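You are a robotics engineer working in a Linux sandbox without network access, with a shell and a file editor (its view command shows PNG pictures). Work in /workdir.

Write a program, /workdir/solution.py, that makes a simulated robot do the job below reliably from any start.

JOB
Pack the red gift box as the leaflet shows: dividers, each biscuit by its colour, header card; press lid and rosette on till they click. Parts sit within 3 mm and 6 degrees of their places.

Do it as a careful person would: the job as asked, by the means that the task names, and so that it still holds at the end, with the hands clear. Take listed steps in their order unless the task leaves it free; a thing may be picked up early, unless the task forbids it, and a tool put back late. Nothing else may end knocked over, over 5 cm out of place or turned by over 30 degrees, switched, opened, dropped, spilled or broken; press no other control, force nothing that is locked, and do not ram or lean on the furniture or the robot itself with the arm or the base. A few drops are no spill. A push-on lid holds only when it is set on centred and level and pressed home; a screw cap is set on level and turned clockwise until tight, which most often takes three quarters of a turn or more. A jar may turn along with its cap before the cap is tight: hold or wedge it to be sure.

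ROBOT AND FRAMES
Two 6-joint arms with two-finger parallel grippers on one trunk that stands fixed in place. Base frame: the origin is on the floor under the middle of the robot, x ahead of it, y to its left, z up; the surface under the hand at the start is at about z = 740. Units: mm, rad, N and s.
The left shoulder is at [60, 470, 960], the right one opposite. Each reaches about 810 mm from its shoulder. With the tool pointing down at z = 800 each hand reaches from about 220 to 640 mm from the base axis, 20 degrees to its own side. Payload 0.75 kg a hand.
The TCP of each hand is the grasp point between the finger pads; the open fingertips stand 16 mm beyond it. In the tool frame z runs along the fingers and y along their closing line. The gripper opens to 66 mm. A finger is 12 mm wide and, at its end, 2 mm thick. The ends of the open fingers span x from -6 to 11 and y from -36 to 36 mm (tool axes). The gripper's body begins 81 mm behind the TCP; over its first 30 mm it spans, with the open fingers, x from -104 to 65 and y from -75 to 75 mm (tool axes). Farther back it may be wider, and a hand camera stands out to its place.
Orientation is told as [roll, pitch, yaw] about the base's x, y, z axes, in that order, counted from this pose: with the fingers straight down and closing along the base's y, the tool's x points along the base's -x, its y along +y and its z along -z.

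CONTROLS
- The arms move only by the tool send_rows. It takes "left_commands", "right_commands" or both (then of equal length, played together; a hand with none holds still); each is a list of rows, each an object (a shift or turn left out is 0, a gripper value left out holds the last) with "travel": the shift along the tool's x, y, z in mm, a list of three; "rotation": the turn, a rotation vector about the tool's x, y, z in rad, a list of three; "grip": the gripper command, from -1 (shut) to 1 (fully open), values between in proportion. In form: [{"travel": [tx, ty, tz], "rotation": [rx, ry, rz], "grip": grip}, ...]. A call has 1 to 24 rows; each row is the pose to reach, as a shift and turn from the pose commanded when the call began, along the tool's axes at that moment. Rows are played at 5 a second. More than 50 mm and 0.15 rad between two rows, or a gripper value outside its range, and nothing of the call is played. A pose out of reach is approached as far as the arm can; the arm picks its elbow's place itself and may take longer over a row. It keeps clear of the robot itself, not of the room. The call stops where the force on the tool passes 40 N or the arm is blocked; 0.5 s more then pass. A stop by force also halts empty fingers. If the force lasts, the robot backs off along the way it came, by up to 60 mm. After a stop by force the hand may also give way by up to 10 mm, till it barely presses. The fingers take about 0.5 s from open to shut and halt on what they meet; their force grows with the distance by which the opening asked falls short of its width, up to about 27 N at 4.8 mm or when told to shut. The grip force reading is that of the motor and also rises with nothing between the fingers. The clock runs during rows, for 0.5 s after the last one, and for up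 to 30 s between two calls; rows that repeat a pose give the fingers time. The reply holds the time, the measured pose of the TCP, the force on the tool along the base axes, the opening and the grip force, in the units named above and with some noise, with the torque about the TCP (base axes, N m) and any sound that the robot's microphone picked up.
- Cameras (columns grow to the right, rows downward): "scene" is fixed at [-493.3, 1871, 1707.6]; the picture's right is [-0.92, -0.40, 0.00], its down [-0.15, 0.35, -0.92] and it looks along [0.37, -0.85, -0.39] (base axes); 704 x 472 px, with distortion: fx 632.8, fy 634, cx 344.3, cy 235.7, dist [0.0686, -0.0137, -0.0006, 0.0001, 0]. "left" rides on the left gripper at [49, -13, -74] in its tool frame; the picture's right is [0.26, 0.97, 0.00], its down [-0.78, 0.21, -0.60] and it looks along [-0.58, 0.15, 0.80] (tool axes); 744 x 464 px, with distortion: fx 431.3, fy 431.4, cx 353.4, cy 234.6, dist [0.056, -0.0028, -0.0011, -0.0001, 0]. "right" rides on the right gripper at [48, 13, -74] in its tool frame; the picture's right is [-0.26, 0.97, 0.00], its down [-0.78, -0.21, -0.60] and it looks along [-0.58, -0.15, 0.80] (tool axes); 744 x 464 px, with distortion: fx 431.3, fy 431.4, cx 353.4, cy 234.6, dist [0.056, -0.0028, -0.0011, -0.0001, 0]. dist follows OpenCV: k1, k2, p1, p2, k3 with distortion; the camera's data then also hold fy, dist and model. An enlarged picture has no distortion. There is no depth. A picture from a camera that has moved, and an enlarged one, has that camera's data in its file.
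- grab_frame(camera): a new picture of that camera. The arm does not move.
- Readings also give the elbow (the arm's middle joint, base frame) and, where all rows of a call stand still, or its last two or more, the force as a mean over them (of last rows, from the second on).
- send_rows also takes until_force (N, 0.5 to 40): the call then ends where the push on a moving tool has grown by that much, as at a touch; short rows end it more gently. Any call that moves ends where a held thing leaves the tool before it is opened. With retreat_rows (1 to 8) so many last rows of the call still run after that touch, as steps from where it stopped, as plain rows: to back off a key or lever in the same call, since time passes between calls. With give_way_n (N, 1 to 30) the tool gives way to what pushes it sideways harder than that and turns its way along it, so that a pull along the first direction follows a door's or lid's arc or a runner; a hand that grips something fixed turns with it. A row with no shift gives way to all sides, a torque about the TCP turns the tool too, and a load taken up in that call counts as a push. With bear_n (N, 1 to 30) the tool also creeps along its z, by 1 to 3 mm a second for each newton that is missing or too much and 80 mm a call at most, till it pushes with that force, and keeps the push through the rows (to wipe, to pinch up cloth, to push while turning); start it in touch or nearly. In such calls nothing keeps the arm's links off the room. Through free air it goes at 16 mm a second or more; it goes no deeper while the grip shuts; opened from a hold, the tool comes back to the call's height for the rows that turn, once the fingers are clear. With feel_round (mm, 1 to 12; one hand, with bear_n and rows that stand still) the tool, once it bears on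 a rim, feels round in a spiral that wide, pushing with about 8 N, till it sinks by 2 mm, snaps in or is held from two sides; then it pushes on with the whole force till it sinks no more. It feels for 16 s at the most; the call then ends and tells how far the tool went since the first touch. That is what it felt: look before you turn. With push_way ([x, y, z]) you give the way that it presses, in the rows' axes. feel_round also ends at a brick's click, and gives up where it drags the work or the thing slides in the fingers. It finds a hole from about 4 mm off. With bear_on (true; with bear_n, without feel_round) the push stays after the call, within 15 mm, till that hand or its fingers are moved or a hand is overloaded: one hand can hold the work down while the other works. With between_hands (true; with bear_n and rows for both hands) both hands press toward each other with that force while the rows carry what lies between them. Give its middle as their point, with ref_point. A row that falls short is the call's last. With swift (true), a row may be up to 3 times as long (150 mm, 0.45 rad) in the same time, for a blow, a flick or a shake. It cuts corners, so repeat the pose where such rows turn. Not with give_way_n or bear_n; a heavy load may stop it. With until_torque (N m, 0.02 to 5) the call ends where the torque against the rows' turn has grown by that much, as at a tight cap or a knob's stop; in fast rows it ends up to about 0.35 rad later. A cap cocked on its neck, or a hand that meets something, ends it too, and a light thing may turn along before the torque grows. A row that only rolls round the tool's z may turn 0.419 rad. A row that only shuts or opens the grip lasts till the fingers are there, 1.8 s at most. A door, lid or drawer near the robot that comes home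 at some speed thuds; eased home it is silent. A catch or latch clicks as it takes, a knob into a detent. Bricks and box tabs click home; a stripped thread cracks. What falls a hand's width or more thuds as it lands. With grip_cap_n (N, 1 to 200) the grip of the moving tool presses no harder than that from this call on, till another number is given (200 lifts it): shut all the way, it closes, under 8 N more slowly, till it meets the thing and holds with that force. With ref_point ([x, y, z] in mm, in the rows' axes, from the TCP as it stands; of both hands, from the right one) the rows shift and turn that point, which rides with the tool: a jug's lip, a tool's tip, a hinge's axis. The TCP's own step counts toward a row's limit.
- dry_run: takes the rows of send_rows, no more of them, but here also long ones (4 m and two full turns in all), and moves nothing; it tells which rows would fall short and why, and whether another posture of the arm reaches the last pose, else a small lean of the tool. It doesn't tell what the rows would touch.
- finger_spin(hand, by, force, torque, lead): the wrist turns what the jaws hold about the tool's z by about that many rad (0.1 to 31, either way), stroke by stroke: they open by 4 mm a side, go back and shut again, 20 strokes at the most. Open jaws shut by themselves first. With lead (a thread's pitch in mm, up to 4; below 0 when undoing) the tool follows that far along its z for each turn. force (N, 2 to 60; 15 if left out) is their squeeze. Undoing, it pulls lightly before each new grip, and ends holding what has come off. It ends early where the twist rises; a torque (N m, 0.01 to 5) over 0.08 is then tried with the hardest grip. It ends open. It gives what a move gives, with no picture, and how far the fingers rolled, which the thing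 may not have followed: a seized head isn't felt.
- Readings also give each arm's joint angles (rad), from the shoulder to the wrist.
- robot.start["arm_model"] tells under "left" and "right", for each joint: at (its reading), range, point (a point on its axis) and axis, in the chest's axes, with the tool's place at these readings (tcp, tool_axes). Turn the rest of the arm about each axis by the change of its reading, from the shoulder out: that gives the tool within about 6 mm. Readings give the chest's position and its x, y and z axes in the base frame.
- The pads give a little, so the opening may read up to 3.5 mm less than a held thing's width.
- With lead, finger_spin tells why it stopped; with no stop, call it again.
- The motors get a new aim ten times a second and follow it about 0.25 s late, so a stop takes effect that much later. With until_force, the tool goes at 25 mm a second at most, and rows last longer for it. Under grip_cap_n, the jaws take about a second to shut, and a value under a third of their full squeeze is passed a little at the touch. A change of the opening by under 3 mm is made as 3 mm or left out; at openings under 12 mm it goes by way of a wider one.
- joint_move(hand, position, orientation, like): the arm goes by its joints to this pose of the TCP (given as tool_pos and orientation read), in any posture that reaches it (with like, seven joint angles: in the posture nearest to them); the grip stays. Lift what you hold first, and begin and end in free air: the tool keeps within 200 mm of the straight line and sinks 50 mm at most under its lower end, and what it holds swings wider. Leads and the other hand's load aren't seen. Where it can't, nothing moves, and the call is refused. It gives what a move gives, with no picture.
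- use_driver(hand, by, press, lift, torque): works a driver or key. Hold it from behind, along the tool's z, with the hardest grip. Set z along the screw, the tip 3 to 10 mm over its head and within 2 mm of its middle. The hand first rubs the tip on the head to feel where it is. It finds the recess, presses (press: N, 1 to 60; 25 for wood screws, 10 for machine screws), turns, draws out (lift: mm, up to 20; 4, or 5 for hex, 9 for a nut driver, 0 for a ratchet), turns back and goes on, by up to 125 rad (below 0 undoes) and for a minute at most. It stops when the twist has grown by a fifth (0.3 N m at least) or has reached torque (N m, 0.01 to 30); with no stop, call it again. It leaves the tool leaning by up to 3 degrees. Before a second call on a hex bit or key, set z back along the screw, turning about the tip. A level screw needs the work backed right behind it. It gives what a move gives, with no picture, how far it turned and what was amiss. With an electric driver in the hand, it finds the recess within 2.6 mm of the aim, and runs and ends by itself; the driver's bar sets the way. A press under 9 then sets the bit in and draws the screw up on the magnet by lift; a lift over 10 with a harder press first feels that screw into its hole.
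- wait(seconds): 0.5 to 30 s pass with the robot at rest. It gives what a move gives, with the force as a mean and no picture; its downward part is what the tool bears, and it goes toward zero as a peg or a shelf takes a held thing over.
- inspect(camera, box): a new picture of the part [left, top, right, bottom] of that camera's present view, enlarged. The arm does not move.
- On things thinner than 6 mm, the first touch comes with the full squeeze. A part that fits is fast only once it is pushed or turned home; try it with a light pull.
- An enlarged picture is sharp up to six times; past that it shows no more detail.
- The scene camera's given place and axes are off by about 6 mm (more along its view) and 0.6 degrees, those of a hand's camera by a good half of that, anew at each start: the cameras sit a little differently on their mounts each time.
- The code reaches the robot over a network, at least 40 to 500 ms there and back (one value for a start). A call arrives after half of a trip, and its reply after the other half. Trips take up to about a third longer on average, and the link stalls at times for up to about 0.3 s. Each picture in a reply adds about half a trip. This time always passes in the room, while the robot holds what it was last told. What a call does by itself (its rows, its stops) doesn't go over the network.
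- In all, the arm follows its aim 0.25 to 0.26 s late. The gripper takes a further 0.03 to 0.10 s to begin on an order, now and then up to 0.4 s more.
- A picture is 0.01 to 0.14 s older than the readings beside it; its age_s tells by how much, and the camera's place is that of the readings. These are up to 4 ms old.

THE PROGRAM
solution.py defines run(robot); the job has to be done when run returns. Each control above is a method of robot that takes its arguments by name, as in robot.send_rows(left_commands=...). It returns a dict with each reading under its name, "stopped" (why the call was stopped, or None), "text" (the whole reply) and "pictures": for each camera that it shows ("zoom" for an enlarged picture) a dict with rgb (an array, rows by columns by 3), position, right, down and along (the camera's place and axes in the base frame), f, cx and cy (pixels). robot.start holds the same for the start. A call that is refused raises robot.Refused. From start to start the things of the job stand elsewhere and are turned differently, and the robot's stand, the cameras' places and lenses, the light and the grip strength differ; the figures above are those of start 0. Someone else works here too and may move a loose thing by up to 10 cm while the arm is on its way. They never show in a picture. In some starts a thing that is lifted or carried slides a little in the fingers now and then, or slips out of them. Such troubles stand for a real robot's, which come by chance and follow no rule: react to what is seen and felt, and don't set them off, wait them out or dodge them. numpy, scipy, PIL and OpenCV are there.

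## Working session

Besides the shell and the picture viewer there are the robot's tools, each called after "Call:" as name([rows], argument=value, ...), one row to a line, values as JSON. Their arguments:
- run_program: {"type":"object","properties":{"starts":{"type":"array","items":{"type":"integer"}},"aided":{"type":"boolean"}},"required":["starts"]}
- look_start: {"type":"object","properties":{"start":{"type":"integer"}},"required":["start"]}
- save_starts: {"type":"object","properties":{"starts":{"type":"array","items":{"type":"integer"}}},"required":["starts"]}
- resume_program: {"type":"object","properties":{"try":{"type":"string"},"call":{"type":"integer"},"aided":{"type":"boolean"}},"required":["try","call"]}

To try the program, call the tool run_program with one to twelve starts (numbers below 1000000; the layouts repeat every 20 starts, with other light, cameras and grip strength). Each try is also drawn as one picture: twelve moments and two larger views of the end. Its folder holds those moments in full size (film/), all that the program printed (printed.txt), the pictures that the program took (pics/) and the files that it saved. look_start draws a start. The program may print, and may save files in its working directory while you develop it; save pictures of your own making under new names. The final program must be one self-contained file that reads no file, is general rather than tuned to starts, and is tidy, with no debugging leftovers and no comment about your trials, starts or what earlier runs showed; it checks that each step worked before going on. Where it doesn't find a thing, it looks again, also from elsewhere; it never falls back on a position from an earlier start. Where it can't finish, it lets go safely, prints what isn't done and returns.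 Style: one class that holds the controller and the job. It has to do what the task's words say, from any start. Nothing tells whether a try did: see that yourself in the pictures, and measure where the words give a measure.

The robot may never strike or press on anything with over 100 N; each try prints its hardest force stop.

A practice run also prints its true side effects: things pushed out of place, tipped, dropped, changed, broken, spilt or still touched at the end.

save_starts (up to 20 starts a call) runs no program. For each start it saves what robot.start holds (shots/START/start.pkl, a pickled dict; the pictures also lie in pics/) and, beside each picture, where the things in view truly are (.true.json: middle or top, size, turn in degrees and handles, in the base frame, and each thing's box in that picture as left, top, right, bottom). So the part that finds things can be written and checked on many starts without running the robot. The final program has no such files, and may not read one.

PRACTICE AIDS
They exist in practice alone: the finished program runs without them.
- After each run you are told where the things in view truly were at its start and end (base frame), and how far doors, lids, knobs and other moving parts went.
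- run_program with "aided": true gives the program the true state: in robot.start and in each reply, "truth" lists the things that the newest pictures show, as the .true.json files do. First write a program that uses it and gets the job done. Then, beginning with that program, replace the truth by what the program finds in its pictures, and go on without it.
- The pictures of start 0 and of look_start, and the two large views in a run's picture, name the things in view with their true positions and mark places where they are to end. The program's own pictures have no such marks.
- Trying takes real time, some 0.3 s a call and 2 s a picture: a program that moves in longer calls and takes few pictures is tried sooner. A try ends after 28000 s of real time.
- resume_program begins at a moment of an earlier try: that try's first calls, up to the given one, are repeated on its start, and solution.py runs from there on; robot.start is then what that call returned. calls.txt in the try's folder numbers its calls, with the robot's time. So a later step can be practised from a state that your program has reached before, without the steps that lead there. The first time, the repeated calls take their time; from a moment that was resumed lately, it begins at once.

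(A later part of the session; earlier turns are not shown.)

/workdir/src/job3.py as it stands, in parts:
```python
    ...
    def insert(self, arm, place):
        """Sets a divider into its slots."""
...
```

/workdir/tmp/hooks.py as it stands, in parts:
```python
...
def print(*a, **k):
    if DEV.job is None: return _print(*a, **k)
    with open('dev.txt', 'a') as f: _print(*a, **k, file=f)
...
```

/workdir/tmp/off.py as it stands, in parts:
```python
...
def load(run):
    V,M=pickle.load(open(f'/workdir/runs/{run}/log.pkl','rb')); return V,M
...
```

```bash
cd /workdir; grep -n -B2 -A22 "^FINGER" src/*.py | head -90; grep -n -A25 "def hand_points" src/*.py
```

```text
src/things.py-15-BISCUIT_RINGS = [(12.4, 2.5, 5.8), (11.5, -1.4, 6.7)]
src/things.py-16-ROSETTE_RINGS = [(18.3, 0.0, 3.4), (12.0, 7.0, 3.4), (9.0, -10.0, 3.4)]
src/things.py:17:FINGER = np.array([(-1, 0, 16), (8, 0, 16), (-1, 2, 16), (9, 2, 16), (-25, 6, -48), (-25, 26, -48), (21, 28, -45), (18, 8, -45)])
src/things.py-18-BOX = Record(half=(74.1, 98.2), height=36.5, wall=3.0, floor=4.0, pitch=48.0, pocket=87.6, pocket_top=20.5)
src/things.py-19-
src/things.py-20-
src/things.py-21-def finger_outline(gap):
src/things.py-22-    """Edges of both fingers in the tool's frame."""
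src/things.py-23-    def outline(eye):
src/things.py-24-        edges = []
src/things.py-25-        for side in (1, -1):
src/things.py-26-            def at(x, y, z):
src/things.py-27-                return x, side * (gap / 2 + y), z
src/things.py-28-            if side * eye[1] < gap / 2 - 4:
src/things.py-29-                edges.append(line(at(-1.98, 0.13, 14), at(-19.40, 4.98, -34), -X, dark_edge, spacing=2.0))
src/things.py-30-                edges.append(line(at(0, -0.07, 16), at(7, -0.07, 16), Z, dark_edge, spacing=1.0))
src/things.py-31-            edges.append(line(at(9.07, 2.59, 14), at(14.64, 14.86, -14), X, dark_edge, spacing=1.5))
src/things.py-32-        return edges
src/things.py-33-    return outline
src/things.py-34-
src/things.py-35-
src/things.py-36-def box_outline(eye):
src/things.py-37-    """The box's silhouette, without the pocket and without the foot of a wall that is seen at a glancing angle."""
src/things.py-38-    half_x, half_y = BOX.half
src/things.py-39-    edges = prism(eye, rectangle(half_x - 1, half_y - 1), Z, 1.5, BOX.height - 1, red_edge, bevel=1.0, trim=3.0)
src/arm.py:84:def hand_points(gap):
src/arm.py-85-    """Points on the fingers, the rail, the housing and the camera, in the tool's frame."""
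src/arm.py-86-    half = gap / 2
src/arm.py-87-    side = np.vstack([wire((-1, half + 2, 16), (-7, half + 9, 0), (-29, half + 27, -48), spacing=3.0),
src/arm.py-88-                      wire((9, half + 2, 16), (12, half + 9, 0), (17, half + 18, -20), (28, half + 27, -45), spacing=3.0),
src/arm.py-89-                      wire((-1, half, 16), (-29, half + 3, -48)), wire((9, half, 16), (28, half + 3, -45)),
src/arm.py-90-                      wire((-25, 0, -68), (-25, 77, -68), (25, 77, -68), (25, 0, -68)),
src/arm.py-91-                      wire((-25, 0, -104), (-25, 77, -104), (25, 77, -104), (25, 0, -104), spacing=25.0),
src/arm.py-92-                      wire((-85, 23, -85), (-108, 23, -97), (-106, 23, -135), spacing=25.0),
src/arm.py-93-                      [(52, 8, -62), (52, 23, -62), (66, 8, -76), (66, 23, -76), (28, 28, -200), (-28, 28, -200)]])
src/arm.py-94-    return np.vstack([side, side * (1, -1, 1)])
src/arm.py-95-
src/arm.py-96-
src/arm.py-97-def arm_points(arm, joints):
src/arm.py-98-    """A few points on the hand and the forearm."""
src/arm.py-99-    tool = forward(arm, joints)
src/arm.py-100-    polar = joints[1] + arm.bend
src/arm.py-101-    elbow = carry(arm.base, about(Z, joints[0]) @ (arm.upper * np.array([np.sin(polar), 0, np.cos(polar)])))
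src/arm.py-102-    hand = carry(tool, [(0, 30, 10), (0, -30, 10), (0, 45, -40), (0, -45, -40), (0, 65, -85), (0, -65, -85),
src/arm.py-103-                        (0, 0, -85), (45, 0, -75), (-45, 0, -110), (-90, 0, -110), (0, 0, -145)])
src/arm.py-104-    return np.vstack([hand, wire(tool[:3, 3] - arm.hand * tool[:3, 2], elbow, spacing=50.0)])
src/arm.py-105-
src/arm.py-106-
src/arm.py-107-def block(frame, half, middle=(0, 0, 0)):
src/arm.py-108-    return inverse(frame @ pose(middle)), np.array(half, float)
src/arm.py-109-
```

```bash
cd /workdir; sed -n '/mark step18/,$p' runs/049_start55/dev.txt | cut -c1-200 | head -120
```

```text
== mark step18 call 662 t 1320 view 212 cpu 127
PICK rosette None right cost 2.0 at [ 424.59 -457.68]  to [ 0.  0. 53.] offset 0.0 tilt 0.30 call 662 view 212
   sight True v212 54/54 rest 0/0 s0 102% in box [-68.3 -449.8 12.9 | -0.0 -0.2 0.1] 
   slide True [-1.2 0.0 -1.9 | -0.0 0.3 -0.1] [ 4. -0. -2.] gap 59.8 call 666
   settle 1 True [-0.2 0.7 -0.7 | 0.0 0.0 0.2]
   slide True [-0.9 0.5 -1.0 | 0.1 0.2 -0.2] [-2.  1. -2.] gap 59.8 call 668
   settle 1 True [-0.1 -0.1 -0.6 | -0.1 -0.1 -0.1]
   slide True [0.8 0.5 0.2 | 0.1 0.1 0.0] [ 6. -0. -1.] gap 42.7 call 671
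   slide True [1.1 0.9 2.4 | 0.2 -0.2 0.0] [10. 11.  1.] gap 42.7 call 675
   sight True v213 78/101 rest 206/504 s8 78% in box [0.8 1.1 78.4 | 2.9 -6.5 45.0] in hand [-0.7 0.0 1.6 | -0.3 -6.5 0.0]
   slide True [0.2 3.0 10.9 | 0.6 -0.1 0.1] [-18. -18.  -0.] gap 42.7 call 678
   settle 2 True [-0.3 0.3 -1.8 | -0.4 0.7 0.0]
   sight True v215 67/94 rest 177/437 s8 70% in box [-1.2 0.3 69.1 | 1.8 0.7 45.3] in hand [-0.9 0.7 1.2 | -2.0 -7.4 0.2]
   settle 7 False [1.4 2.1 7.4 | 0.3 -0.4 -0.1]
   settle 2 True [0.6 0.5 -1.7 | 0.0 -0.0 -0.1]
   slide True [0.0 0.5 -2.0 | 0.1 -0.3 -0.0] [15. 14. -1.] gap 42.0 call 692
   sight True v217 68/94 rest 175/411 s25 68% in box [-1.0 -0.1 59.5 | 3.5 -9.0 45.3] in hand [0.4 0.1 0.3 | -1.9 -16.3 0.1]
   SINKS 8 False height 10.4
   sight True v219 85/98 rest 200/500 s13 86% in box [-0.7 -0.4 94.6 | 5.7 -14.7 44.9] in hand [-0.1 -0.3 1.1 | -1.6 -22.4 -0.1]
Trouble: the right arm cannot reach along its way
   call 699 send_rows stopped: None | right hand out of reach, approached as far as the arm can: row 5 (row 5: the arm is stretched; short by 5.0 mm and 0.0 rad) right joints allow a turn about the to
Trouble: the right arm cannot reach its goal
   call 701 send_rows stopped: None | right hand out of reach, approached as far as the arm can: row 4 (row 4: the arm is stretched; short by 6.0 mm and 0.0 rad) right joints allow a turn about the to
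Trouble: the right arm cannot reach its goal
   call 703 send_rows stopped: None | right hand out of reach, approached as far as the arm can: row 4 (row 4: the arm is stretched; short by 6.0 mm and 0.0 rad) right joints allow a turn about the to
   slide True [0.6 0.2 0.8 | 0.0 -0.1 0.2] [ 1.  1. -1.] gap 42.0 call 707
   settle 0 True [0.6 0.2 0.8 | 0.0 -0.1 0.2]
   slide True [-0.3 0.3 0.4 | -0.1 -0.0 0.1] [ 1.  0. -0.] gap 42.0 call 708
   slide True [0.7 0.1 -2.3 | -0.1 -0.2 -0.1] [ 3. -1. -3.] gap 60.1 call 710
PICK rosette None right cost 8.1 at [ 424.58 -457.68]  to [-145.63  -79.47   13.  ] offset 0.0 tilt 0.00 call 716 view 223
   sight True v223 62/65 rest 0/0 s1 97% in box [-72.2 -448.8 12.7 | -0.0 -0.0 0.2] 
   slide True [-1.0 0.1 -0.6 | 0.1 0.0 -0.0] [ 1.  0. -1.] gap 60.1 call 720
   settle 0 True [-1.0 0.1 -0.6 | 0.1 0.0 -0.0]
   slide True [1.1 0.5 -0.2 | 0.1 -0.3 0.1] [4. 0. 0.] gap 60.1 call 721
   settle 5 True [0.6 0.1 -0.1 | 0.1 -0.3 0.1]
   slide True [-1.4 -0.2 -1.0 | -0.0 0.3 -0.1] [-5. -0. -3.] gap 41.8 call 728
   slide True [-0.6 0.1 1.3 | 0.1 0.1 -0.2] [1. 3. 0.] gap 41.8 call 730
   settle 0 True [-0.6 0.1 1.3 | 0.1 0.1 -0.2]
   slide True [-0.7 -0.2 1.1 | 0.0 -0.1 -0.1] [-2. -4. -0.] gap 41.8 call 731
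   slide True [-0.3 -0.7 -2.5 | -0.3 0.2 -0.1] [ 3.  3. -2.] gap 59.8 call 733
PICK rosette None right cost 2.1 at [348.26 -88.06]  to [ 0.  0. 53.] offset 0.0 tilt 0.30 call 733 view 224
   sight True v224 56/56 rest 204/412 s9 102% in box [-146.7 -81.1 13.5 | 0.2 -0.4 45.3] 
   slide True [0.3 -0.0 -0.0 | -0.0 -0.2 -0.4] [-1. -0. -2.] gap 59.8 call 738
   settle 0 True [0.3 -0.0 -0.0 | -0.0 -0.2 -0.4]
   slide True [0.0 -0.4 0.4 | 0.1 -0.1 -0.3] [2. 2. 0.] gap 59.8 call 739
   settle 0 True [0.0 -0.4 0.4 | 0.1 -0.1 -0.3]
   slide True [-1.1 -1.5 -1.7 | -0.2 0.3 -0.1] [-4. -5. -3.] gap 43.1 call 741
   slide True [-0.3 0.6 1.8 | 0.1 -0.2 0.1] [8. 8. 1.] gap 43.1 call 744
   sight True v225 77/105 rest 215/500 s8 73% in box [0.2 1.8 78.7 | 2.7 -6.0 45.0] in hand [-1.1 0.0 2.4 | -0.4 -6.2 0.1]
   slide True [0.5 -0.1 2.3 | 0.3 -0.2 0.2] [11. 12.  1.] gap 43.1 call 747
   settle 0 True [0.5 -0.1 2.3 | 0.3 -0.2 0.2]
   sight True v227 79/107 rest 206/499 s6 75% in box [0.4 -0.7 72.2 | 1.0 -1.6 45.3] in hand [-1.2 -0.0 2.8 | -0.6 -7.6 0.1]
   settle 3 True [-0.1 -0.0 0.1 | 0.8 -0.7 0.1]
   settle 0 True [-0.1 -0.0 -0.0 | 0.8 -0.7 0.1]
   slide True [-1.5 -0.1 -6.9 | -0.1 0.4 0.1] [ 7.  8. -3.] gap 43.1 call 754
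   sight True v229 54/83 rest 145/387 s8 63% in box [0.4 0.4 54.5 | 1.0 -1.7 45.1] in hand [-0.9 -0.1 3.1 | -0.7 -9.8 0.1]
   SINKS 8 True height 2.4
Trouble: the right arm cannot reach along its way
Trouble: the right arm cannot reach its goal
   call 759 send_rows stopped: None | right hand out of reach, approached as far as the arm can: row 4 (row 4: the arm is stretched; short by 5.0 mm and 0.0 rad) right joints allow a turn about the to
Trouble: the right arm cannot reach its goal
   call 761 send_rows stopped: None | right hand out of reach, approached as far as the arm can: row 5 (row 5: the arm is stretched; short by 6.0 mm and 0.0 rad) right joints allow a turn about the to
   slide True [-0.1 0.2 -1.6 | -0.3 0.2 -0.1] [ 1.  3. -1.] gap 43.1 call 764
   settle 0 True [-0.1 0.2 -1.6 | -0.3 0.2 -0.1]
   slide True [-0.3 -2.3 -0.6 | -0.4 0.2 0.1] [-4. -6. -2.] gap 43.1 call 765
   slide True [-0.3 0.6 -1.1 | -0.0 0.1 0.1] [ 7.  9. -1.] gap 60.1 call 767
PICK rosette None right cost 8.1 at [348.26 -88.06]  to [ 0.  0. 53.] offset 0.0 tilt 0.45 call 773 view 233
   sight True v233 42/51 rest 189/429 s3 68% in box [-144.3 -82.9 13.5 | 0.1 -0.2 45.4] 
   slide True [0.2 -0.4 -0.5 | -0.1 -0.1 -0.1] [ 1.  3. -2.] gap 60.1 call 777
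   settle 0 True [0.2 -0.4 -0.5 | -0.1 -0.1 -0.1]
   slide True [-0.6 -0.3 -0.5 | -0.1 0.4 0.2] [ 1.  2. -1.] gap 60.1 call 778
   settle 1 True [0.3 -0.5 -0.6 | -0.1 0.4 0.2]
   slide True [0.5 1.9 0.8 | 0.2 -0.0 0.1] [ 2.  5. -1.] gap 43.1 call 781
   slide True [1.0 -0.4 1.1 | 0.0 -0.2 -0.0] [-0. -0.  0.] gap 43.1 call 784
   sight True v234 72/113 rest 284/496 s9 61% in box [1.5 -0.4 77.8 | 0.8 -3.0 44.8] in hand [-0.3 -0.0 2.1 | 0.3 -2.8 -0.0]
   slide True [-0.9 -0.1 0.9 | -0.1 0.0 -0.0] [-6. -7. -1.] gap 43.1 call 787
   settle 0 True [-0.9 -0.1 0.9 | -0.1 0.0 -0.0]
   sight True v236 65/101 rest 233/455 s9 62% in box [-1.5 -0.2 72.7 | -0.6 1.5 45.1] in hand [0.3 0.3 0.7 | 0.1 -1.3 -0.0]
   settle 2 True [-0.4 0.3 -1.6 | -0.2 0.6 0.0]
   settle 0 True [-0.4 0.3 0.0 | -0.2 0.6 0.0]
   slide True [-0.7 0.2 -0.1 | -0.0 0.1 -0.0] [-2. -1. -2.] gap 43.1 call 793
   sight True v238 72/106 rest 276/479 s2 67% in box [-0.6 0.3 60.8 | 0.2 -0.4 45.0] in hand [0.4 0.1 0.6 | 0.1 -1.7 -0.0]
   SINKS 8 True height 8.0
   slide True [1.3 0.8 3.0 | 0.2 -0.1 -0.3] [-0. -1. -1.] gap 43.1 call 797
   sight True v240 70/94 rest 218/407 s8 70% in box [0.3 0.8 56.6 | 1.0 -2.7 44.7] in hand [-0.4 0.3 -0.6 | 0.2 -4.3 -0.1]
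   SINKS -1 True height 4.7
   slide True [0.5 0.3 -1.2 | -0.0 0.0 0.1] [-2. -2. -3.] gap 56.1 call 801
   sight True v242 63/78 rest 307/483 s6 81% in box [0.4 0.6 55.6 | 0.2 -2.3 45.0] 
   LEFT rosette True [0.4 0.6 2.6 | 1.0 -2.0 -0.0] 
   fit sight_box<touch v244 69/69 rest 0/0 s2 102%
   slide True [-0.9 -1.3 -3.1 | -0.4 0.2 -0.1] [-10.  -9.  -4.] gap 0.0 call 808
   settle 2 True [0.4 -0.3 -1.0 | 0.0 -0.2 -0.2]
   call 811 send_rows stopped: None | right joints allow a turn about the tool's z of: [3.316, -2.793] heard: snap stops so far: 1, the hardest at 40 N
   PRESS 1 [ 0. -1. 17.]
   sight True v245 64/86 rest 266/494 s5 72% in box [0.1 0.5 54.7 | -0.9 -1.6 45.0] 
   LEFT rosette True [0.1 0.5 1.7 | -0.2 -1.8 -0.0] 
== mark step19 call 816 t 1626 view 247 cpu 159
The box is packed.
calls 818 views 247 cpu 159
```

```bash
cd /workdir; sed -n '/mark step19/,$p' runs/049_start59/dev.txt | cut -c1-200 | head -80; cat runs/049_start59/printed.txt; cat runs/049_start55/printed.txt
```

```text
== mark step19 call 960 t 1793 view 253 cpu 159
The box is packed.
calls 962 views 253 cpu 159
```

```bash
cd /workdir; sed -n '/mark step17/,/mark step18/p' runs/049_start55/dev.txt | cut -c1-220 | head -60; echo; sed -n '/mark step18/,$p' runs/049_start59/dev.txt | cut -c1-220 | head -90
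```

```text
== mark step17 call 631 t 1261 view 203 cpu 123
PICK lid None right cost 2.0 at [ 564.24 -271.98]  to [ 0.   0.  37.5] offset 0.0 tilt 0.45 call 631 view 203
   sight True v203 109/115 rest 0/4 s5 91% in box [73.1 -263.1 8.2 | 0.0 -0.1 -0.1] 
   slide True [0.2 -0.3 -0.9 | -0.1 0.1 -0.1] [ 2.  1. -1.] gap 34.1 call 635
   settle 0 True [0.2 -0.3 -0.9 | -0.1 0.1 -0.1]
   slide True [-1.1 0.7 -0.2 | 0.0 0.2 0.1] [-2. -1. -1.] gap 34.1 call 636
   settle 1 True [0.3 -0.1 0.4 | 0.0 -0.2 -0.0]
   slide True [-0.9 -0.7 -4.1 | -0.3 0.4 -0.1] [ 5.  1. -3.] gap 16.7 call 639
   slide True [-0.5 0.1 1.1 | 0.0 0.1 -0.2] [-1. -2.  1.] gap 16.7 call 643
   sight True v204 88/170 rest 196/263 s9 44% in box [-0.4 0.4 58.7 | -0.1 0.5 0.0] in hand [0.2 0.0 -0.5 | 0.0 0.6 0.1]
   slide True [0.3 -0.3 -0.6 | 0.1 -0.0 -0.1] [-3. -3. -3.] gap 16.7 call 646
   settle 0 True [0.3 -0.3 -0.6 | 0.1 -0.0 -0.1]
   sight True v206 88/158 rest 159/234 s9 43% in box [-0.1 -1.1 48.8 | 0.2 -0.1 0.2] in hand [0.6 -0.1 -0.8 | -0.2 0.5 -0.2]
   settle 2 True [0.2 -0.2 -0.5 | 0.5 -0.2 0.2]
   slide True [1.3 2.0 5.1 | 0.2 -0.5 -0.1] [10. 12.  2.] gap 16.7 call 652
   sight True v208 78/194 rest 160/241 s9 21% in box [1.6 1.4 37.6 | 0.5 -1.5 -0.3] in hand [-0.3 -0.2 0.6 | 0.1 -0.4 0.0]
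   SINKS -4 True height 0.1
   call 655 send_rows stopped: None | right joints allow a turn about the tool's z of: [2.443, -3.491] heard: snap
   PRESS 1 [-14. -16.  17.]
   call 656 send_rows stopped: stopped in row 1 (right hand): the force on the tool passed its limit at 40 N (the readings are from after the stop); the commanded pose is now the measured one | right joints allow a turn 
   sight True v210 175/236 rest 239/323 s11 67% in box [0.7 0.5 36.8 | 0.0 0.1 0.0] 
   LEFT lid True [0.7 0.5 -0.7 | 0.0 0.1 0.0] 
== mark step18 call 662 t 1320 view 212 cpu 127

== mark step18 call 790 t 1479 view 227 cpu 135
PICK rosette None right cost 3.0 at [ 327.71 -475.65]  to [ 0.  0. 53.] offset 0.0 tilt 0.30 call 790 view 227
   sight True v227 53/53 rest 0/0 s0 102% in box [-157.3 -471.9 13.0 | -0.2 -0.2 -89.8] 
   slide True [-0.1 0.5 -2.1 | 0.1 0.5 -0.0] [ 1.  1. -2.] gap 59.6 call 795
   settle 0 True [-0.1 0.5 -2.1 | 0.1 0.5 -0.0]
   slide True [-1.7 0.0 -2.8 | -0.1 0.4 0.0] [ 1. -1. -5.] gap 59.6 call 796
   settle 2 True [-0.1 0.2 0.6 | 0.1 -0.0 -0.3]
   slide True [4.0 0.2 1.3 | -0.0 -0.7 -0.1] [4. 0. 1.] gap 42.8 call 800
   slide True [0.7 -0.6 -0.6 | -0.3 -0.0 0.1] [12. 13.  0.] gap 42.8 call 805
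   sight True v228 66/98 rest 242/459 s13 65% in box [1.7 -0.4 75.8 | 2.7 -4.6 45.1] in hand [-0.5 -0.1 4.1 | -0.8 -5.3 0.1]
   slide True [0.1 1.4 6.3 | 0.4 -0.2 -0.1] [-15. -17.  -2.] gap 42.8 call 808
   settle 5 True [0.8 0.6 2.1 | 0.1 -0.3 0.0]
   sight True v230 69/98 rest 250/470 s9 70% in box [0.1 -0.2 73.6 | 1.6 -1.2 45.2] in hand [-0.3 0.1 4.6 | -1.8 -6.8 0.2]
   settle 7 False [1.2 1.3 6.9 | 0.2 -0.3 -0.0]
   call 827 send_rows stopped: stopped in row 3 (right hand): the force on the tool passed its limit at 40 N (the readings are from after the stop); the commanded pose is now the measured one | right joints allow a turn 
   settle 5 False [6.2 7.4 60.2 | 2.7 -2.5 -0.1]
   slide True [-0.0 -0.5 -5.1 | 0.1 0.2 0.1] [7. 8. 5.] gap 41.7 call 832
   sight True v232 56/103 rest 205/431 s15 43% in box [-1.4 -2.6 58.2 | 2.7 -5.8 45.2] in hand [-0.2 -0.2 3.3 | -1.9 -13.1 0.1]
   SINKS 8 False height 7.8
   sight True v234 96/115 rest 263/498 s30 83% in box [-3.1 -4.8 67.1 | 5.4 -14.4 45.0] in hand [-0.6 -0.1 3.1 | -1.4 -23.9 -0.1]
Trouble: the right arm cannot reach along its way
   slide True [0.9 0.8 4.4 | 0.5 -0.4 0.0] [-2. -3. -1.] gap 41.7 call 839
Trouble: the right arm cannot reach its goal
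   slide True [0.4 0.6 0.1 | -0.0 0.0 -0.3] [11. 12.  1.] gap 41.7 call 840
Trouble: the right arm cannot reach its goal
   call 842 joint_move stopped: stopped (right hand): the force on the tool passed its limit at 40 N (the readings are from after the stop); the commanded pose is now the measured one | stops so far: 3, the hardest at 40
   slide True [-6.5 -4.3 1.9 | -1.2 1.2 -0.1] [-0.  1. -6.] gap 41.7 call 845
   settle 7 False [-5.3 -3.1 -0.0 | -1.8 2.2 0.0]
   slide True [-5.1 -5.6 0.7 | -1.1 1.3 0.3] [ 2. -0. -9.] gap 41.7 call 853
   slide True [-0.7 -4.7 6.1 | -1.4 0.1 0.1] [-4. -0.  0.] gap 59.9 call 855
PICK rosette None right cost 8.0 at [ 327.71 -475.64]  to [-133.14 -118.89   13.  ] offset 0.0 tilt 0.00 call 862 view 238
   sight True v238 58/60 rest 0/0 s2 99% in box [-161.3 -473.3 12.7 | 0.0 0.0 0.2] 
   slide True [-4.8 -4.8 1.1 | -1.1 1.2 0.1] [ 4. -2. -6.] gap 59.9 call 866
   settle 7 False [-3.6 -3.5 0.4 | -2.0 1.5 -0.1]
   slide True [-5.9 -5.7 0.9 | -1.2 1.2 0.3] [-1.  2. -6.] gap 59.9 call 874
   settle 7 False [-3.2 -3.0 -0.4 | -2.2 1.2 0.1]
   slide True [0.6 -3.4 6.3 | -1.2 0.2 0.3] [-1. -2.  2.] gap 41.7 call 883
   slide True [-7.1 -3.4 -6.5 | -1.0 1.1 0.5] [-4. -2. -3.] gap 41.7 call 885
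   settle 7 False [-4.4 -2.0 -5.7 | -0.5 0.9 0.1]
   slide True [0.5 -2.6 -2.0 | -0.4 0.4 0.2] [3. 2. 3.] gap 41.7 call 893
   slide True [-0.5 0.6 -2.6 | -0.4 0.6 -0.2] [ 7.  8. -2.] gap 59.9 call 895
PICK rosette None right cost 1.9 at [ 350.79 -123.9 ]  to [ 0.  0. 53.] offset 0.0 tilt 0.30 call 895 view 239
   sight True v239 56/55 rest 180/442 s5 104% in box [-133.3 -121.4 13.2 | 0.1 -0.3 45.2] 
   slide True [-1.6 -4.0 -3.6 | -0.7 0.6 -0.2] [ 1.  1. -0.] gap 59.9 call 900
   settle 7 False [-2.1 -0.2 -1.5 | -0.3 -0.1 0.3]
   slide True [-1.2 -1.9 -3.4 | -0.3 0.5 0.1] [ 2.  2. -1.] gap 59.9 call 908
   settle 7 False [-2.8 0.3 -0.8 | -0.2 0.4 0.1]
   slide True [0.2 1.8 1.1 | 0.1 0.3 0.1] [ 2.  4. -1.] gap 41.7 call 917
   slide True [-1.4 1.4 0.7 | 0.0 0.1 0.1] [-12. -13.  -1.] gap 41.7 call 920
   sight True v240 74/101 rest 270/484 s22 74% in box [-1.0 2.2 75.0 | 1.0 2.2 45.4] in hand [-0.7 0.3 5.6 | -1.6 1.6 0.2]
   slide True [-1.4 1.2 -6.6 | -0.4 0.2 0.5] [ 8. 11. -1.] gap 41.7 call 923
   settle 3 True [-0.4 0.6 0.8 | 0.0 0.3 -0.2]
   sight True v242 75/98 rest 267/486 s9 76% in box [0.5 -0.2 71.4 | 1.4 -0.3 45.0] in hand [-1.1 0.0 6.3 | -2.7 0.6 0.3]
   settle 7 True [-0.3 0.2 0.2 | -0.3 0.4 0.1]
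   settle 0 True [-0.3 0.2 0.0 | -0.3 0.4 0.1]
   slide True [-0.7 -1.1 -2.6 | -0.3 0.0 0.3] [ 0.  1. -2.] gap 41.7 call 937
   sight True v244 62/86 rest 206/415 s6 70% in box [-0.8 -1.0 59.5 | 1.5 -3.6 45.5] in hand [-1.4 0.2 5.3 | -2.8 -3.3 0.2]
   SINKS 8 True height 8.0
   slide True [0.3 1.2 1.1 | 0.3 -0.1 0.1] [ -9. -10.   1.] gap 41.7 call 941
   sight True v246 54/79 rest 194/420 s8 70% in box [-0.2 -0.5 53.8 | 1.0 -1.6 45.1] in hand [-1.5 -0.0 5.6 | -2.9 -4.7 0.2]
   SINKS -1 True height 1.6
   slide True [0.0 0.6 -1.5 | 0.3 0.0 0.1] [ 6.  8. -0.] gap 55.7 call 945
   sight True v248 65/99 rest 264/521 s7 67% in box [-0.3 0.0 54.2 | 1.1 -0.5 45.0] 
   LEFT rosette True [-0.3 0.0 1.2 | 1.2 -0.1 0.0] 
   fit sight_box<touch v250 69/70 rest 0/0 s8 100%
   slide True [-1.7 0.3 3.9 | 0.0 0.1 0.1] [-12. -11.  -3.] gap 0.0 call 952
   settle 2 True [-0.9 0.2 -1.2 | 0.1 0.3 -0.2]
   call 955 send_rows stopped: None | right joints allow a turn about the tool's z of: [3.316, -2.793] heard: snap stops so far: 3, the hardest at 40 N
   PRESS 1 [-6. -8. 16.]
   sight True v251 67/106 rest 251/529 s5 64% in box [0.2 0.3 54.1 | -0.0 -1.2 45.0] 
   LEFT rosette True [0.2 0.3 1.1 | 0.4 -1.1 -0.0] 
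== mark step19 call 960 t 1793 view 253 cpu 159
The box is packed.
calls 962 views 253 cpu 159
```

```bash
cd /workdir; cat tmp/hooks.py; cat tmp/build.py; cat tmp/full.py
```

```text
# ======== development hooks
import io, pickle, time, traceback, os, sys
np.set_printoptions(precision=2, suppress=True, linewidth=200)
DEV = Record(n=0, calls=0, views=[], job=None, t=0.0, truth=None, quiet=False)
_print = print
def print(*a, **k):
    if DEV.job is None: return _print(*a, **k)
    with open('dev.txt', 'a') as f: _print(*a, **k, file=f)
def draw(view, res=None):
    im = np.clip(view.rgb, 0, 255).astype(np.uint8)[:, :, ::-1].copy()
    for i, (v, outline, placed) in enumerate(res.items if res else []):
        if v is not view: continue
        for e in outline(inverse(placed)[:3, 3]):
            for p in project(v, carry(placed, e.points)):
                if abs(p).max() < 3000: cv2.circle(im, tuple(int(a) for a in p * 8), 6, (255, 255, 0), -1, cv2.LINE_AA, 3)
        for p, e in zip(res.matches[i].pixels, res.errors[i]):
            cv2.circle(im, tuple(int(a) for a in p * 8), 9, (0, 255, 0) if abs(e) < 1.2 else (255, 0, 255), -1, cv2.LINE_AA, 3)
    return im[::-1, ::-1]
_fit = fit
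def fit(*a, **k):
    r = _fit(*a, **k)
    vs = []
    for v, _, _ in r.items:
        if not any(v is w for w in vs): vs.append(v)
    f = sys._getframe(1); who = f.f_code.co_name + '<' + f.f_back.f_code.co_name
    if DEV.job is not None:
        for v in vs: cv2.imwrite('fit_%03d.jpg' % v.n, draw(v, r), [1, 85])
    DEV.fit = 'v%s %d/%d rest %d/%d s%.0f' % (getattr(vs[0], 'n', -1), r.hits[:len(vs),0].sum(), r.expected[:len(vs),0].sum(), r.hits[len(vs):,0].sum(), r.expected[len(vs):,0].sum(), r.strain) + ' %d%%' % (100*np.min((r.hits[:len(vs)].sum(0)+1.5)/(r.expected[:len(vs)].sum(0)+1e-3)))
    if not DEV.quiet and not who.startswith('sight<') and not who.endswith('overlook'): print('   fit', who, DEV.fit)
    return r
class Spy:
    def __init__(s, robot): s._r = robot; s.start = robot.start; s.Refused = robot.Refused
    def __getattr__(s, name):
        def call(**k):
            r = getattr(s._r, name)(**k); DEV.calls += 1; DEV.t = r.get('t', DEV.t)
            if r.get('truth'): DEV.truth = r['truth']
            DEV.last = r
            if r.get('stopped') or any(w in r['text'].lower() for w in ('sound', 'click', 'thud', 'short', 'hear')): print('   call', DEV.calls, name, 'stopped:', r.get('stopped'), '|', ' '.join(l for l in r['text'].splitlines() if not l.startswith(('left_', 'right_', 'chest', 't:')))[:300])
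            return r
        return call
_snap = GiftBoxPacker.snap
def snap(self, arm, *a, **k):
    v = _snap(self, arm, *a, **k); v.n = DEV.n; DEV.n += 1
    if DEV.job is not None:
        cv2.imwrite('view_%03d.png' % v.n, np.clip(v.rgb / arm.balance, 0, 255).round().astype(np.uint8)[:, :, ::-1])
        DEV.views.append(dict(n=v.n, arm=arm.name, joints=v.joints, gap=v.gap, focal=v.focal, centre=v.centre, balance=arm.balance, camera=v.camera,
                              call=DEV.calls, who=sys._getframe(1).f_code.co_name, truth=DEV.truth, state=dump(self)))
    return v
GiftBoxPacker.snap = snap
def wrap(name, after):
    f = getattr(GiftBoxPacker, name, None)
    if f is None: return
    def g(self, *a, **k):
        c = DEV.calls; r = f(self, *a, **k)
        if DEV.job is not None: after(self, r, DEV.calls - c, *a, **k)
        return r
    setattr(GiftBoxPacker, name, g)
def six(d): return '[%.1f %.1f %.1f | %.1f %.1f %.1f]' % (*d[:3], *np.degrees(d[3:]))
def force(arm): return np.round(DEV.last.get(arm.name + '_ft_force', [0, 0, 0]), 0)
if 1: wrap('settle', lambda s, r, n, arm, goal, *a, **k: print('   settle', n, r, six(difference(s.tool(arm), goal))))
wrap('slide', lambda s, r, n, arm, goal, *a, **k: print('   slide', r, six(difference(s.tool(arm), goal)), force(arm), 'gap %.1f' % arm.gap, 'call', DEV.calls))
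wrap('sight', lambda s, r, n, t, *a, **k: print('   sight', r, DEV.fit, 'in box', six(six_of(inverse(s.box()) @ s.where(t))), 'in hand ' + six(difference(t.pose, inverse(DEV.plan.grasp))) if t.arm and hasattr(DEV, 'plan') else ''))
_pick = GiftBoxPacker.pick
def pick(self, plan):
    DEV.plan = plan; g = plan.grasp
    print('PICK', plan.thing.kind.name, plan.thing.colour, plan.arm.name, 'cost %.1f' % plan.cost, 'at', plan.source[:2, 3], 'MEET' if plan.meeting is not None else '', 'to', plan.place[:3, 3], 'offset', g[1, 3], 'tilt %.2f' % np.arccos(-g[2, 2]), 'call', DEV.calls, 'view', DEV.n)
    return _pick(self, plan)
GiftBoxPacker.pick = pick
def show(job):
    B = inverse(job.box())
    print('box', job.box()[:2, 3], 'leaflet', (B @ job.leaflet)[:2, 3], '%.0f' % np.degrees(yaw_of(B @ job.leaflet)))
    print(' '.join('%s(%.0f %.0f %.0f)' % (t.colour or t.kind.name[:5], *job.where(t)[:2, 3], np.degrees(yaw_of(job.where(t)))) for t in job.things))
def dump(job):
    d = {k: v for k, v in vars(job).items() if k not in ('robot', 'album')}
    lens = [(a.lens.rgb, a.lens.free) for a in job.arms]
    for a in job.arms: a.lens.rgb = a.lens.free = None
    try:
        f = io.BytesIO(); p = pickle.Pickler(f); p.persistent_id = lambda o: o.name if any(o is k for k in KINDS) else None
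        p.dump(d); return f.getvalue()
    finally:
        for a, l in zip(job.arms, lens): a.lens.rgb, a.lens.free = l
def restore(job, blob):
    u = pickle.Unpickler(io.BytesIO(blob)); u.persistent_load = lambda n: [k for k in KINDS if k.name == n][0]
    job.clicks = 0; job.failures = []; job.lost = []; vars(job).update(u.load()); job.album = []
    old = getattr(job, 'steps', []); job.steps = leaflet_steps()
    for a, b in zip(old, job.steps):
        b.thing = getattr(a, 'thing', None)
        if getattr(a, 'done', False): b.thing = min((t for t in job.things if t.packed and t.kind is b.kind), key=lambda t: np.linalg.norm((t.pose - b.place)[:3, 3]))
    for a in job.arms: a.lens.rgb = np.zeros((464, 744, 3), np.uint8); a.load = 0.0
wrap('note', lambda s, r, n, *a: show(s))
wrap('sinks', lambda s, r, n, arm, place, stage: print('   SINKS', stage[0], r, 'height %.1f' % s.height(arm.held, place)))
_close = GiftBoxPacker.close_on
def close_on(self, plan):
    DEV.plan = plan; g = plan.grasp
    if plan.thing.arm: print('TAKE', plan.arm.name, 'cost %.1f' % plan.cost, 'offset', g[1, 3], 'tilt %.2f' % np.arccos(-g[2, 2]), 'call', DEV.calls, 'view', DEV.n)
    return _close(self, plan)
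GiftBoxPacker.close_on = close_on
def examined(s, r, n, things):
    for t in things:
        st = min(s.steps, key=lambda st: np.linalg.norm((st.place - t.pose)[:3, 3]) + 99 * (st.kind is not t.kind))
        print('   EXAM', t.colour or t.kind.name, any(t is u for u in r), six(difference(t.pose, st.place)), true_miss(s, t, st.place))
wrap('examine', examined)
wrap('stroke', lambda s, r, n, t, p, shift: print('   STROKE', t.colour, shift, n))
wrap('way_in', lambda s, r, n, *a: print('   WAY', r))
wrap('nudge', lambda s, r, n, arm, p, shift: print('   nudge', shift, six(six_of(inverse(s.box()) @ s.where(arm.held))), force(arm)))
wrap('press', lambda s, r, n, arm: print('   PRESS', n, force(arm)))
wrap('leave', lambda s, r, n, arm, t, place: print('   LEFT', t.colour or t.kind.name, True, six(difference(t.pose, place)), true_miss(s, t, place)))
def steps(job, upto=99):
    for i, step in enumerate(job.steps[:upto]):
        if step.thing is None: job.accomplish(step); mark(job, 'step%d' % i)
MARKS = {}
def mark(job, name):
    MARKS[name] = (DEV.calls, dump(job)); print('== mark', name, 'call', DEV.calls, 't %.0f' % DEV.t, 'view', DEV.n, 'cpu %.0f' % time.process_time())
def dev_run(robot, body, resume=None):
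    if resume:
        job = GiftBoxPacker.__new__(GiftBoxPacker); job.robot = Spy(robot)
        DEV.calls, blob = pickle.load(open('/workdir/runs/%s/log.pkl' % resume[0], 'rb'))[1][resume[1]]; restore(job, blob); DEV.job = job
    else: job = DEV.job = GiftBoxPacker(Spy(robot))
    try: body(job)
    except Exception as e: print(''.join('  %s:%d\n' % (f.name, f.lineno) for f in traceback.extract_tb(e.__traceback__)), repr(e)); _print('EXC', repr(e)[:150])
    MARKS['end'] = (DEV.calls, dump(job))
    pickle.dump((DEV.views, MARKS), open('log.pkl', 'wb'))
    print('calls', DEV.calls, 'views', DEV.n, 'cpu %.0f' % time.process_time())

def true_box():
    T = DEV.truth or []
    T = T.get('things', T) if isinstance(T, dict) else T
    D = [t for t in T if 'divider' in t['name'] and abs(t['centre'][2] - 758) < 1.5]
    B = DEV.job.box(); E = []
    for t in D:
        p = carry(inverse(B), t['centre'])[:2]
        if np.abs(p).max() > 70: continue
        q = np.array([np.sign(p[0]) * 24, 0] if 'long' in t['name'] else [0, np.round(p[1] / 48) * 48]); E.append(p - q)
    return T, B, (np.mean(E, 0) if len(E) > 2 else None)
def true_miss(job, thing, place):
    T, B, e = true_box()
    C = [carry(inverse(B), t['centre']) - place[:3, 3] for t in T if thing.kind.name in t['name'] and 'centre' in t]
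    if e is None or not C: return ''
    c = min(C, key=np.linalg.norm) - np.r_[e, 0]
    return 'TRUE [%.1f %.1f %.1f] %.1f' % (*c, np.linalg.norm(c))
_acc = GiftBoxPacker.accomplish
def accomplish(self, step):
    i = [s is step for s in self.steps].index(True)
    if i == 0 and 'surveyed' not in MARKS: mark(self, 'surveyed')
    if step.thing is None: _acc(self, step); mark(self, 'step%d' % i)
GiftBoxPacker.accomplish = accomplish
def resumed(job):
    job.prepare = lambda: None
    job.all_found = lambda: True
    job.work()
def auto(robot, cases):
    def off(case):
        job = GiftBoxPacker.__new__(GiftBoxPacker); restore(job, pickle.load(open('/workdir/runs/%s/log.pkl' % case[0], 'rb'))[1][case[1]][1])
        return sum(np.linalg.norm((forward(a, a.joints) - read_pose(robot.start, a.name))[:3, 3]) for a in job.arms)
    case = min(cases, key=off); _print(case[:2], 'off %.1f' % off(case))
    dev_run(robot, case[2], case[:2])
def upto(n):
    def body(job):
        for step in job.steps[:n + 1]: job.accomplish(step)
        for arm in job.arms: job.park(arm)
    return body
def centring(job):
    biscuits = [step for step in job.steps if step.kind is BISCUIT]
    for side in (1, -1): job.attempt(job.centre_biscuits, [each for each in biscuits if side * each.place[1, 3] > 0])
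import sys,glob
parts=['geo','vis','things','arm']+sorted(f[13:-3] for f in glob.glob('/workdir/src/job*.py'))
s=''.join(open(f'/workdir/src/{p}.py').read() for p in parts)
if len(sys.argv)>1:
    s+=open('/workdir/tmp/hooks.py').read()
    for f in sys.argv[1:]:
        s+='\n'+(open(f).read() if f.endswith('.py') else f)+'\n'
compile(s,'solution.py','exec')
open('/workdir/solution.py','w').write(s)
print(len(s.splitlines()),'lines')
def run(robot): dev_run(robot, lambda job: job.work())
```

```bash
cd /workdir; cat src/arm.py | sed -n 1,83p; cat tmp/off.py; cat > tmp/ros.py <<'E'
import sys,glob,pickle,re
sys.path.insert(0,'/workdir/tmp')
from off import *
for d in sorted(glob.glob('/workdir/runs/04[3-9]_*')+glob.glob('/workdir/runs/05*')):
    try: txt=open(d+'/dev.txt').read()
    except: continue
    for m in re.finditer(r'PICK rosette None (\w+) cost ([\d.]+).*to \[ 0.  0. 53.\].*tilt ([\d.]+) call \d+ view (\d+)',txt):
        seg=txt[m.end():]; seg=seg[:seg.find('PICK')] if 'PICK' in seg else seg
        V=pickle.load(open(d+'/log.pkl','rb'))[0]
        vs=[v for v in V if v['n']>int(m[4]) and v['arm']==m[1]][:1]
        hands=re.findall(r'in hand \[.*\| (\S+) (\S+) \S+\]',seg)
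        print(d[-11:],m[1],m[2],m[3],np.round(vs[0]['joints'],2) if vs else None,[h[1] for h in hands][:7],re.findall(r'SINKS (\S+ \w)',seg),seg.count('settle 7'))
E
python tmp/ros.py
```

```text
# ---------------------------------------------------------------- the arms

JOINTS = [0, 1, 3, 4, 5, 6]
WRIST_REACH = 603.0
SPARE = 0.07
FRICTION = np.array([0.003, 0.0195, 0.0075, 0.003, 0.004, 0.004])
MOST_LEAD = FRICTION + 0.011
STICKING = np.array([0.3, 0.6, 0.3, 0.0, 0.0, 0.0])
SAG = np.array([-4.8e-5, -2.0e-5])


def read_pose(reply, name):
    axes = Rotation.from_euler("xyz", reply[name + "_orientation"]).as_matrix() @ DOWN
    return pose(reply[name + "_tool_pos"], axes)


def make_arm(start, name, first):
    """An arm's links and its state; its calibration begins at this index of the belief."""
    model = start["arm_model"][name]
    _, shoulder, _, elbow, _, wrist, _ = np.array(model["point"])
    chest = pose(start["chest position"], Rotation.from_matrix(np.transpose(start["chest axes"])).as_matrix())
    upper, outward = elbow - shoulder, unit((wrist - shoulder) * (1, 1, 0))
    lens = make_view(start["pictures"][name])
    return Record(name=name, side=np.sign(shoulder[1]), base=chest @ pose(shoulder), upper=np.linalg.norm(upper),
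                  fore=np.linalg.norm(wrist - elbow), hand=np.linalg.norm(model["tcp"] - wrist),
                  bend=np.arctan2(upper @ outward, upper[2]) - model["at"][1], limits=np.array(model["range"])[JOINTS],
                  offsets=slice(first, first + 6), shift=slice(first + 6, first + 9),
                  mounting=slice(first + 9, first + 15), flex=slice(first + 15, first + 21),
                  mount=inverse(read_pose(start, name)) @ lens.read, lens=lens,
                  lead=np.array([FRICTION, -FRICTION]), aim=None, joints=None, gap=None, load=None, held=None,
                  stopped=True, parked=False, balance=dimming(lens.rgb))


def forward(arm, joints):
    """The tool's pose as it is read at these joint angles."""
    upper, fore = joints[1] + arm.bend, joints[1] + joints[2]
    waist = about(Z, joints[0])
    axes = waist @ about(Y, fore) @ about(Z, joints[3]) @ about(Y, joints[4]) @ about(Z, joints[5])
    wrist = waist @ (arm.upper * np.array([np.sin(upper), 0, np.cos(upper)])
                     + arm.fore * np.array([np.sin(fore), 0, np.cos(fore)]))
    return arm.base @ pose(wrist + arm.hand * axes[:, 2], axes)


def backward(arm, tool, reach=np.inf):
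    """The joint angles at which this pose is read, or None beyond the reach."""
    local = inverse(arm.base) @ tool
    wrist = local[:3, 3] - arm.hand * local[:3, 2]
    span = np.linalg.norm(wrist)
    if not 150 < span <= reach:
        return None
    waist, polar = np.arctan2(wrist[1], wrist[0]), np.arccos(wrist[2] / span)
    upper = polar - np.arccos(min(1.0, (arm.upper ** 2 + span ** 2 - arm.fore ** 2) / (2 * arm.upper * span)))
    fore = polar + np.arccos(min(1.0, (arm.fore ** 2 + span ** 2 - arm.upper ** 2) / (2 * arm.fore * span)))
    rest = (about(Z, waist) @ about(Y, fore)).T @ local[:3, :3]
    return np.array([waist, upper - arm.bend, fore - upper + arm.bend, np.arctan2(rest[1, 2], rest[0, 2]),
                     np.arccos(np.clip(rest[2, 2], -1, 1)), np.arctan2(rest[2, 1], -rest[2, 0])])


def jacobian(arm, joints):
    """Shift and turn of the tool, in base axes, for each joint."""
    tool = forward(arm, joints)
    return np.column_stack([difference(forward(arm, joints + step), tool) / 1e-5 for step in 1e-5 * np.eye(6)])


def sag(arm, joints):
    """How far the command stands from a joint that rests in the middle of its friction."""
    tool = forward(arm, joints)
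    radius = np.linalg.norm((tool[:3, 3] - 120 * tool[:3, 2] - arm.base[:3, 3])[:2])
    levers = np.array([radius, radius - arm.upper * np.sin(joints[1] + arm.bend)])
    return np.r_[0, SAG * levers, 0, 0, 0]


# ---------------------------------------------------------------- room for the hands

def wire(*corners, spacing=14.0):
    """Points along the lines that join these corners."""
    corners = np.array(corners, float)
    return np.vstack([np.linspace(a, b, int(np.linalg.norm(b - a) / spacing) + 2)[:-1]
                      for a, b in zip(corners, corners[1:])] + [corners[-1:]])


# offline helpers: load a dev run
import subprocess,glob,json
_p=['geo','vis','things','arm']+sorted(f[13:-3] for f in glob.glob('/workdir/src/job*.py'))
exec(compile(''.join(open(f'/workdir/src/{p}.py').read() for p in _p)+open('/workdir/tmp/hooks.py').read(),'lib','exec'))
_d=open('/workdir/tmp/dev.py').read()
exec(_d[_d.index('def sheet'):_d.index('def views_of')]); exec(_d[_d.index('def ortho'):_d.index('def box_model')])
def load(run):
    V,M=pickle.load(open(f'/workdir/runs/{run}/log.pkl','rb')); return V,M
def job_at(blob):
    job=GiftBoxPacker.__new__(GiftBoxPacker); restore(job,blob); job.album=[]; return job
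def get_view(run,d,job):
    rgb=cv2.imread(f'/workdir/runs/{run}/view_%03d.png'%d['n'])[:,:,::-1].astype(np.float32)*np.float32(d['balance']); rgb=np.minimum(rgb,np.float32(255*min(d['balance'])))
    v=Record(rgb=rgb,focal=d['focal'],centre=d['centre'],arm=getattr(job,d['arm']),joints=d['joints'],gap=d['gap'],n=d['n'],camera=d['camera'])
    v.free=free_of_robot(v,[carry(inverse(job.mount(v.arm)),(FINGER+v.gap/2*Y)*(1,s,1)) for s in (1,-1)]); return v
def move_to(job,v):
    r={}
    for a in job.arms:
        T=forward(a,v.joints if a is v.arm else a.joints); r[a.name+'_tool_pos']=T[:3,3]; r[a.name+'_orientation']=Rotation.from_matrix(T[:3,:3]@DOWN).as_euler('xyz'); r[a.name+'_ft_force']=[0,0,0]; r[a.name+'_finger_gap']=v.gap if a is v.arm else a.gap
    job.take(r); v.camera=job.camera(v)
def album(run,first=4):
    V,M=load(run); job=job_at(V[4]['state']); out=[]; seen={'left':0,'right':0}; q=DEV.quiet; DEV.quiet=True
    for d in V[4:]:
        v=get_view(run,d,job); move_to(job,v)
        if d['n']==4: job.box_guess=spot_box([v])[0]
        seen[d['arm']]+=job.sight_box(v,(25,16,10,6,3,1.5,1) if seen[d['arm']]<3 else (12,8,4,2,1)); v.camera=job.camera(v); out.append(v)
    st=job.state.copy()
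    for a in job.arms: st[a.flex]=0
    for v in out: v.camera=job.camera(v,st)
    DEV.quiet=q
    return job,[v for v in out if v.n>=first],V
def up(im): return np.clip(im,0,255).astype(np.uint8).transpose(1,0,2)[::-1,::-1,::-1].copy()
043_start38 right 3.8 0.45 [ 0.76  1.    0.75  0.03  0.93 -0.02] ['0.7', '0.8', '-3.1', '-5.4'] ['8 T', '-1 T'] 1
043_start42 left 1.7 0.15 [-0.84  0.82  1.08  0.01  1.1  -0.06] ['-4.9', '-5.6', '-8.0', '-9.2'] ['8 T', '-1 T'] 0
043_start45 right 1.1 0.15 [ 0.76  0.68  1.33  0.01  1.   -0.04] ['-8.4', '-9.1', '-11.6', '-14.1'] ['8 T', '-1 T'] 0
043_start47 right 2.4 0.30 [ 0.84  1.01  0.72 -0.07  1.15  0.03] ['-0.6', '-0.3', '0.6', '1.5'] ['8 T', '-1 T'] 0
043_start49 right 1.3 0.15 [ 0.85  0.77  1.15 -0.06  1.05  0.07] ['-4.9', '-7.3', '-10.7', '-11.6'] ['8 T', '-1 T'] 0
043_start52 right 1.5 0.15 [0.62 0.68 1.34 0.02 0.98 0.1 ] ['-2.4', '-1.9', '-5.3', '-6.9'] ['8 T', '-1 T'] 0
043_start54 right 1.6 0.30 [ 0.75  0.8   1.13  0.04  0.91 -0.06] ['-4.9', '-2.7', '0.7', '1.6'] ['8 T', '-1 T'] 0
043_start66 right 2.6 0.30 [ 0.7   0.96  0.8   0.05  1.06 -0.09] ['-2.4', '-2.1', '-2.5', '-3.7'] ['8 T', '-1 T'] 1
7_start1000 right 1.3 0.15 [ 0.83  0.78  1.12 -0.03  1.1   0.01] ['-4.8', '-6.2', '-8.2', '-10.8'] ['8 T', '-1 T'] 0
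7_start1008 right 2.8 0.30 [0.81 0.94 0.85 0.03 1.03 0.04] ['0.3', '0.1', '-0.1', '-0.3'] ['8 T', '-1 T'] 0
7_start1021 right 1.1 0.15 [ 0.75  0.65  1.37  0.01  0.98 -0.06] ['-4.6', '-5.6', '-7.2', '-5.5'] ['8 T', '-1 T'] 0
7_start1022 left 1.7 0.15 [-0.85  0.82  1.08  0.01  1.1  -0.06] ['-5.5', '-4.7', '-9.4', '-18.1', '-13.4', '-13.4', '-10.6'] ['8 T', '-1 F', '8 F', '8 F', '8 T', '-1 T'] 1
7_start1046 right 2.6 0.30 [ 0.7   0.95  0.81  0.05  1.06 -0.09] ['-1.4', '-1.1', '-2.2', '-1.2'] ['8 T', '-1 T'] 0
8_start1057 right 1.0 0.00 [ 0.69  0.64  1.38  0.03  1.1  -0.13] ['-3.1', '-3.0', '-3.0', '-4.4'] ['8 T', '-1 T'] 0
049_start43 right 1.1 0.00 [ 0.76  0.76  1.16 -0.    1.22 -0.04] ['-0.9', '-2.1', '-5.4', '-9.6'] ['8 T', '-1 T'] 0
049_start48 right 2.7 0.30 [0.81 0.93 0.86 0.03 1.03 0.04] ['-0.5', '-1.1', '-1.1', '-0.3'] ['8 T', '-1 T'] 1
049_start50 right 1.0 0.00 [ 0.68  0.65  1.38  0.02  1.11 -0.04] ['-8.1', '-7.9', '-9.7', '-10.1'] ['8 T', '-1 T'] 0
049_start51 right 1.3 0.15 [0.82 0.78 1.14 0.01 1.08 0.09] ['-4.1', '-5.1', '-4.3', '-3.4'] ['8 T', '-1 T'] 0
049_start53 right 3.4 0.45 [ 0.91  0.87  1.02  0.1   0.8  -0.24] ['-2.2', '-3.1', '-2.9', '-0.5'] ['8 T', '-1 T'] 0
049_start55 right 2.0 0.30 [0.8  0.95 0.82 0.05 1.07 0.09] ['-6.5', '-7.4', '-16.3', '-22.4'] ['8 F'] 1
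049_start55 right 2.1 0.30 [0.8  0.94 0.83 0.05 1.06 0.09] ['-6.2', '-7.6', '-9.8'] ['8 T'] 0
049_start55 right 8.1 0.45 [0.8  0.82 1.12 0.03 0.76 0.1 ] ['-2.8', '-1.3', '-1.7', '-4.3'] ['8 T', '-1 T'] 0
049_start56 right 1.5 0.00 [ 0.85  0.91  0.9  -0.04  1.31 -0.  ] ['-3.2', '-4.1', '-4.9', '-4.9'] ['8 T', '-1 T'] 0
049_start58 right 3.8 0.45 [ 0.76  1.    0.78  0.02  0.91 -0.03] ['-5.6', '-6.4', '-6.7', '-8.2'] ['8 T', '-1 T'] 0
049_start59 right 3.0 0.30 [0.83 0.93 0.86 0.01 1.   0.05] ['-5.3', '-6.8', '-13.1', '-23.9'] ['8 F'] 2
049_start59 right 1.9 0.30 [0.83 0.91 0.91 0.02 0.97 0.06] ['1.6', '0.6', '-3.3', '-4.7'] ['8 T', '-1 T'] 3
```

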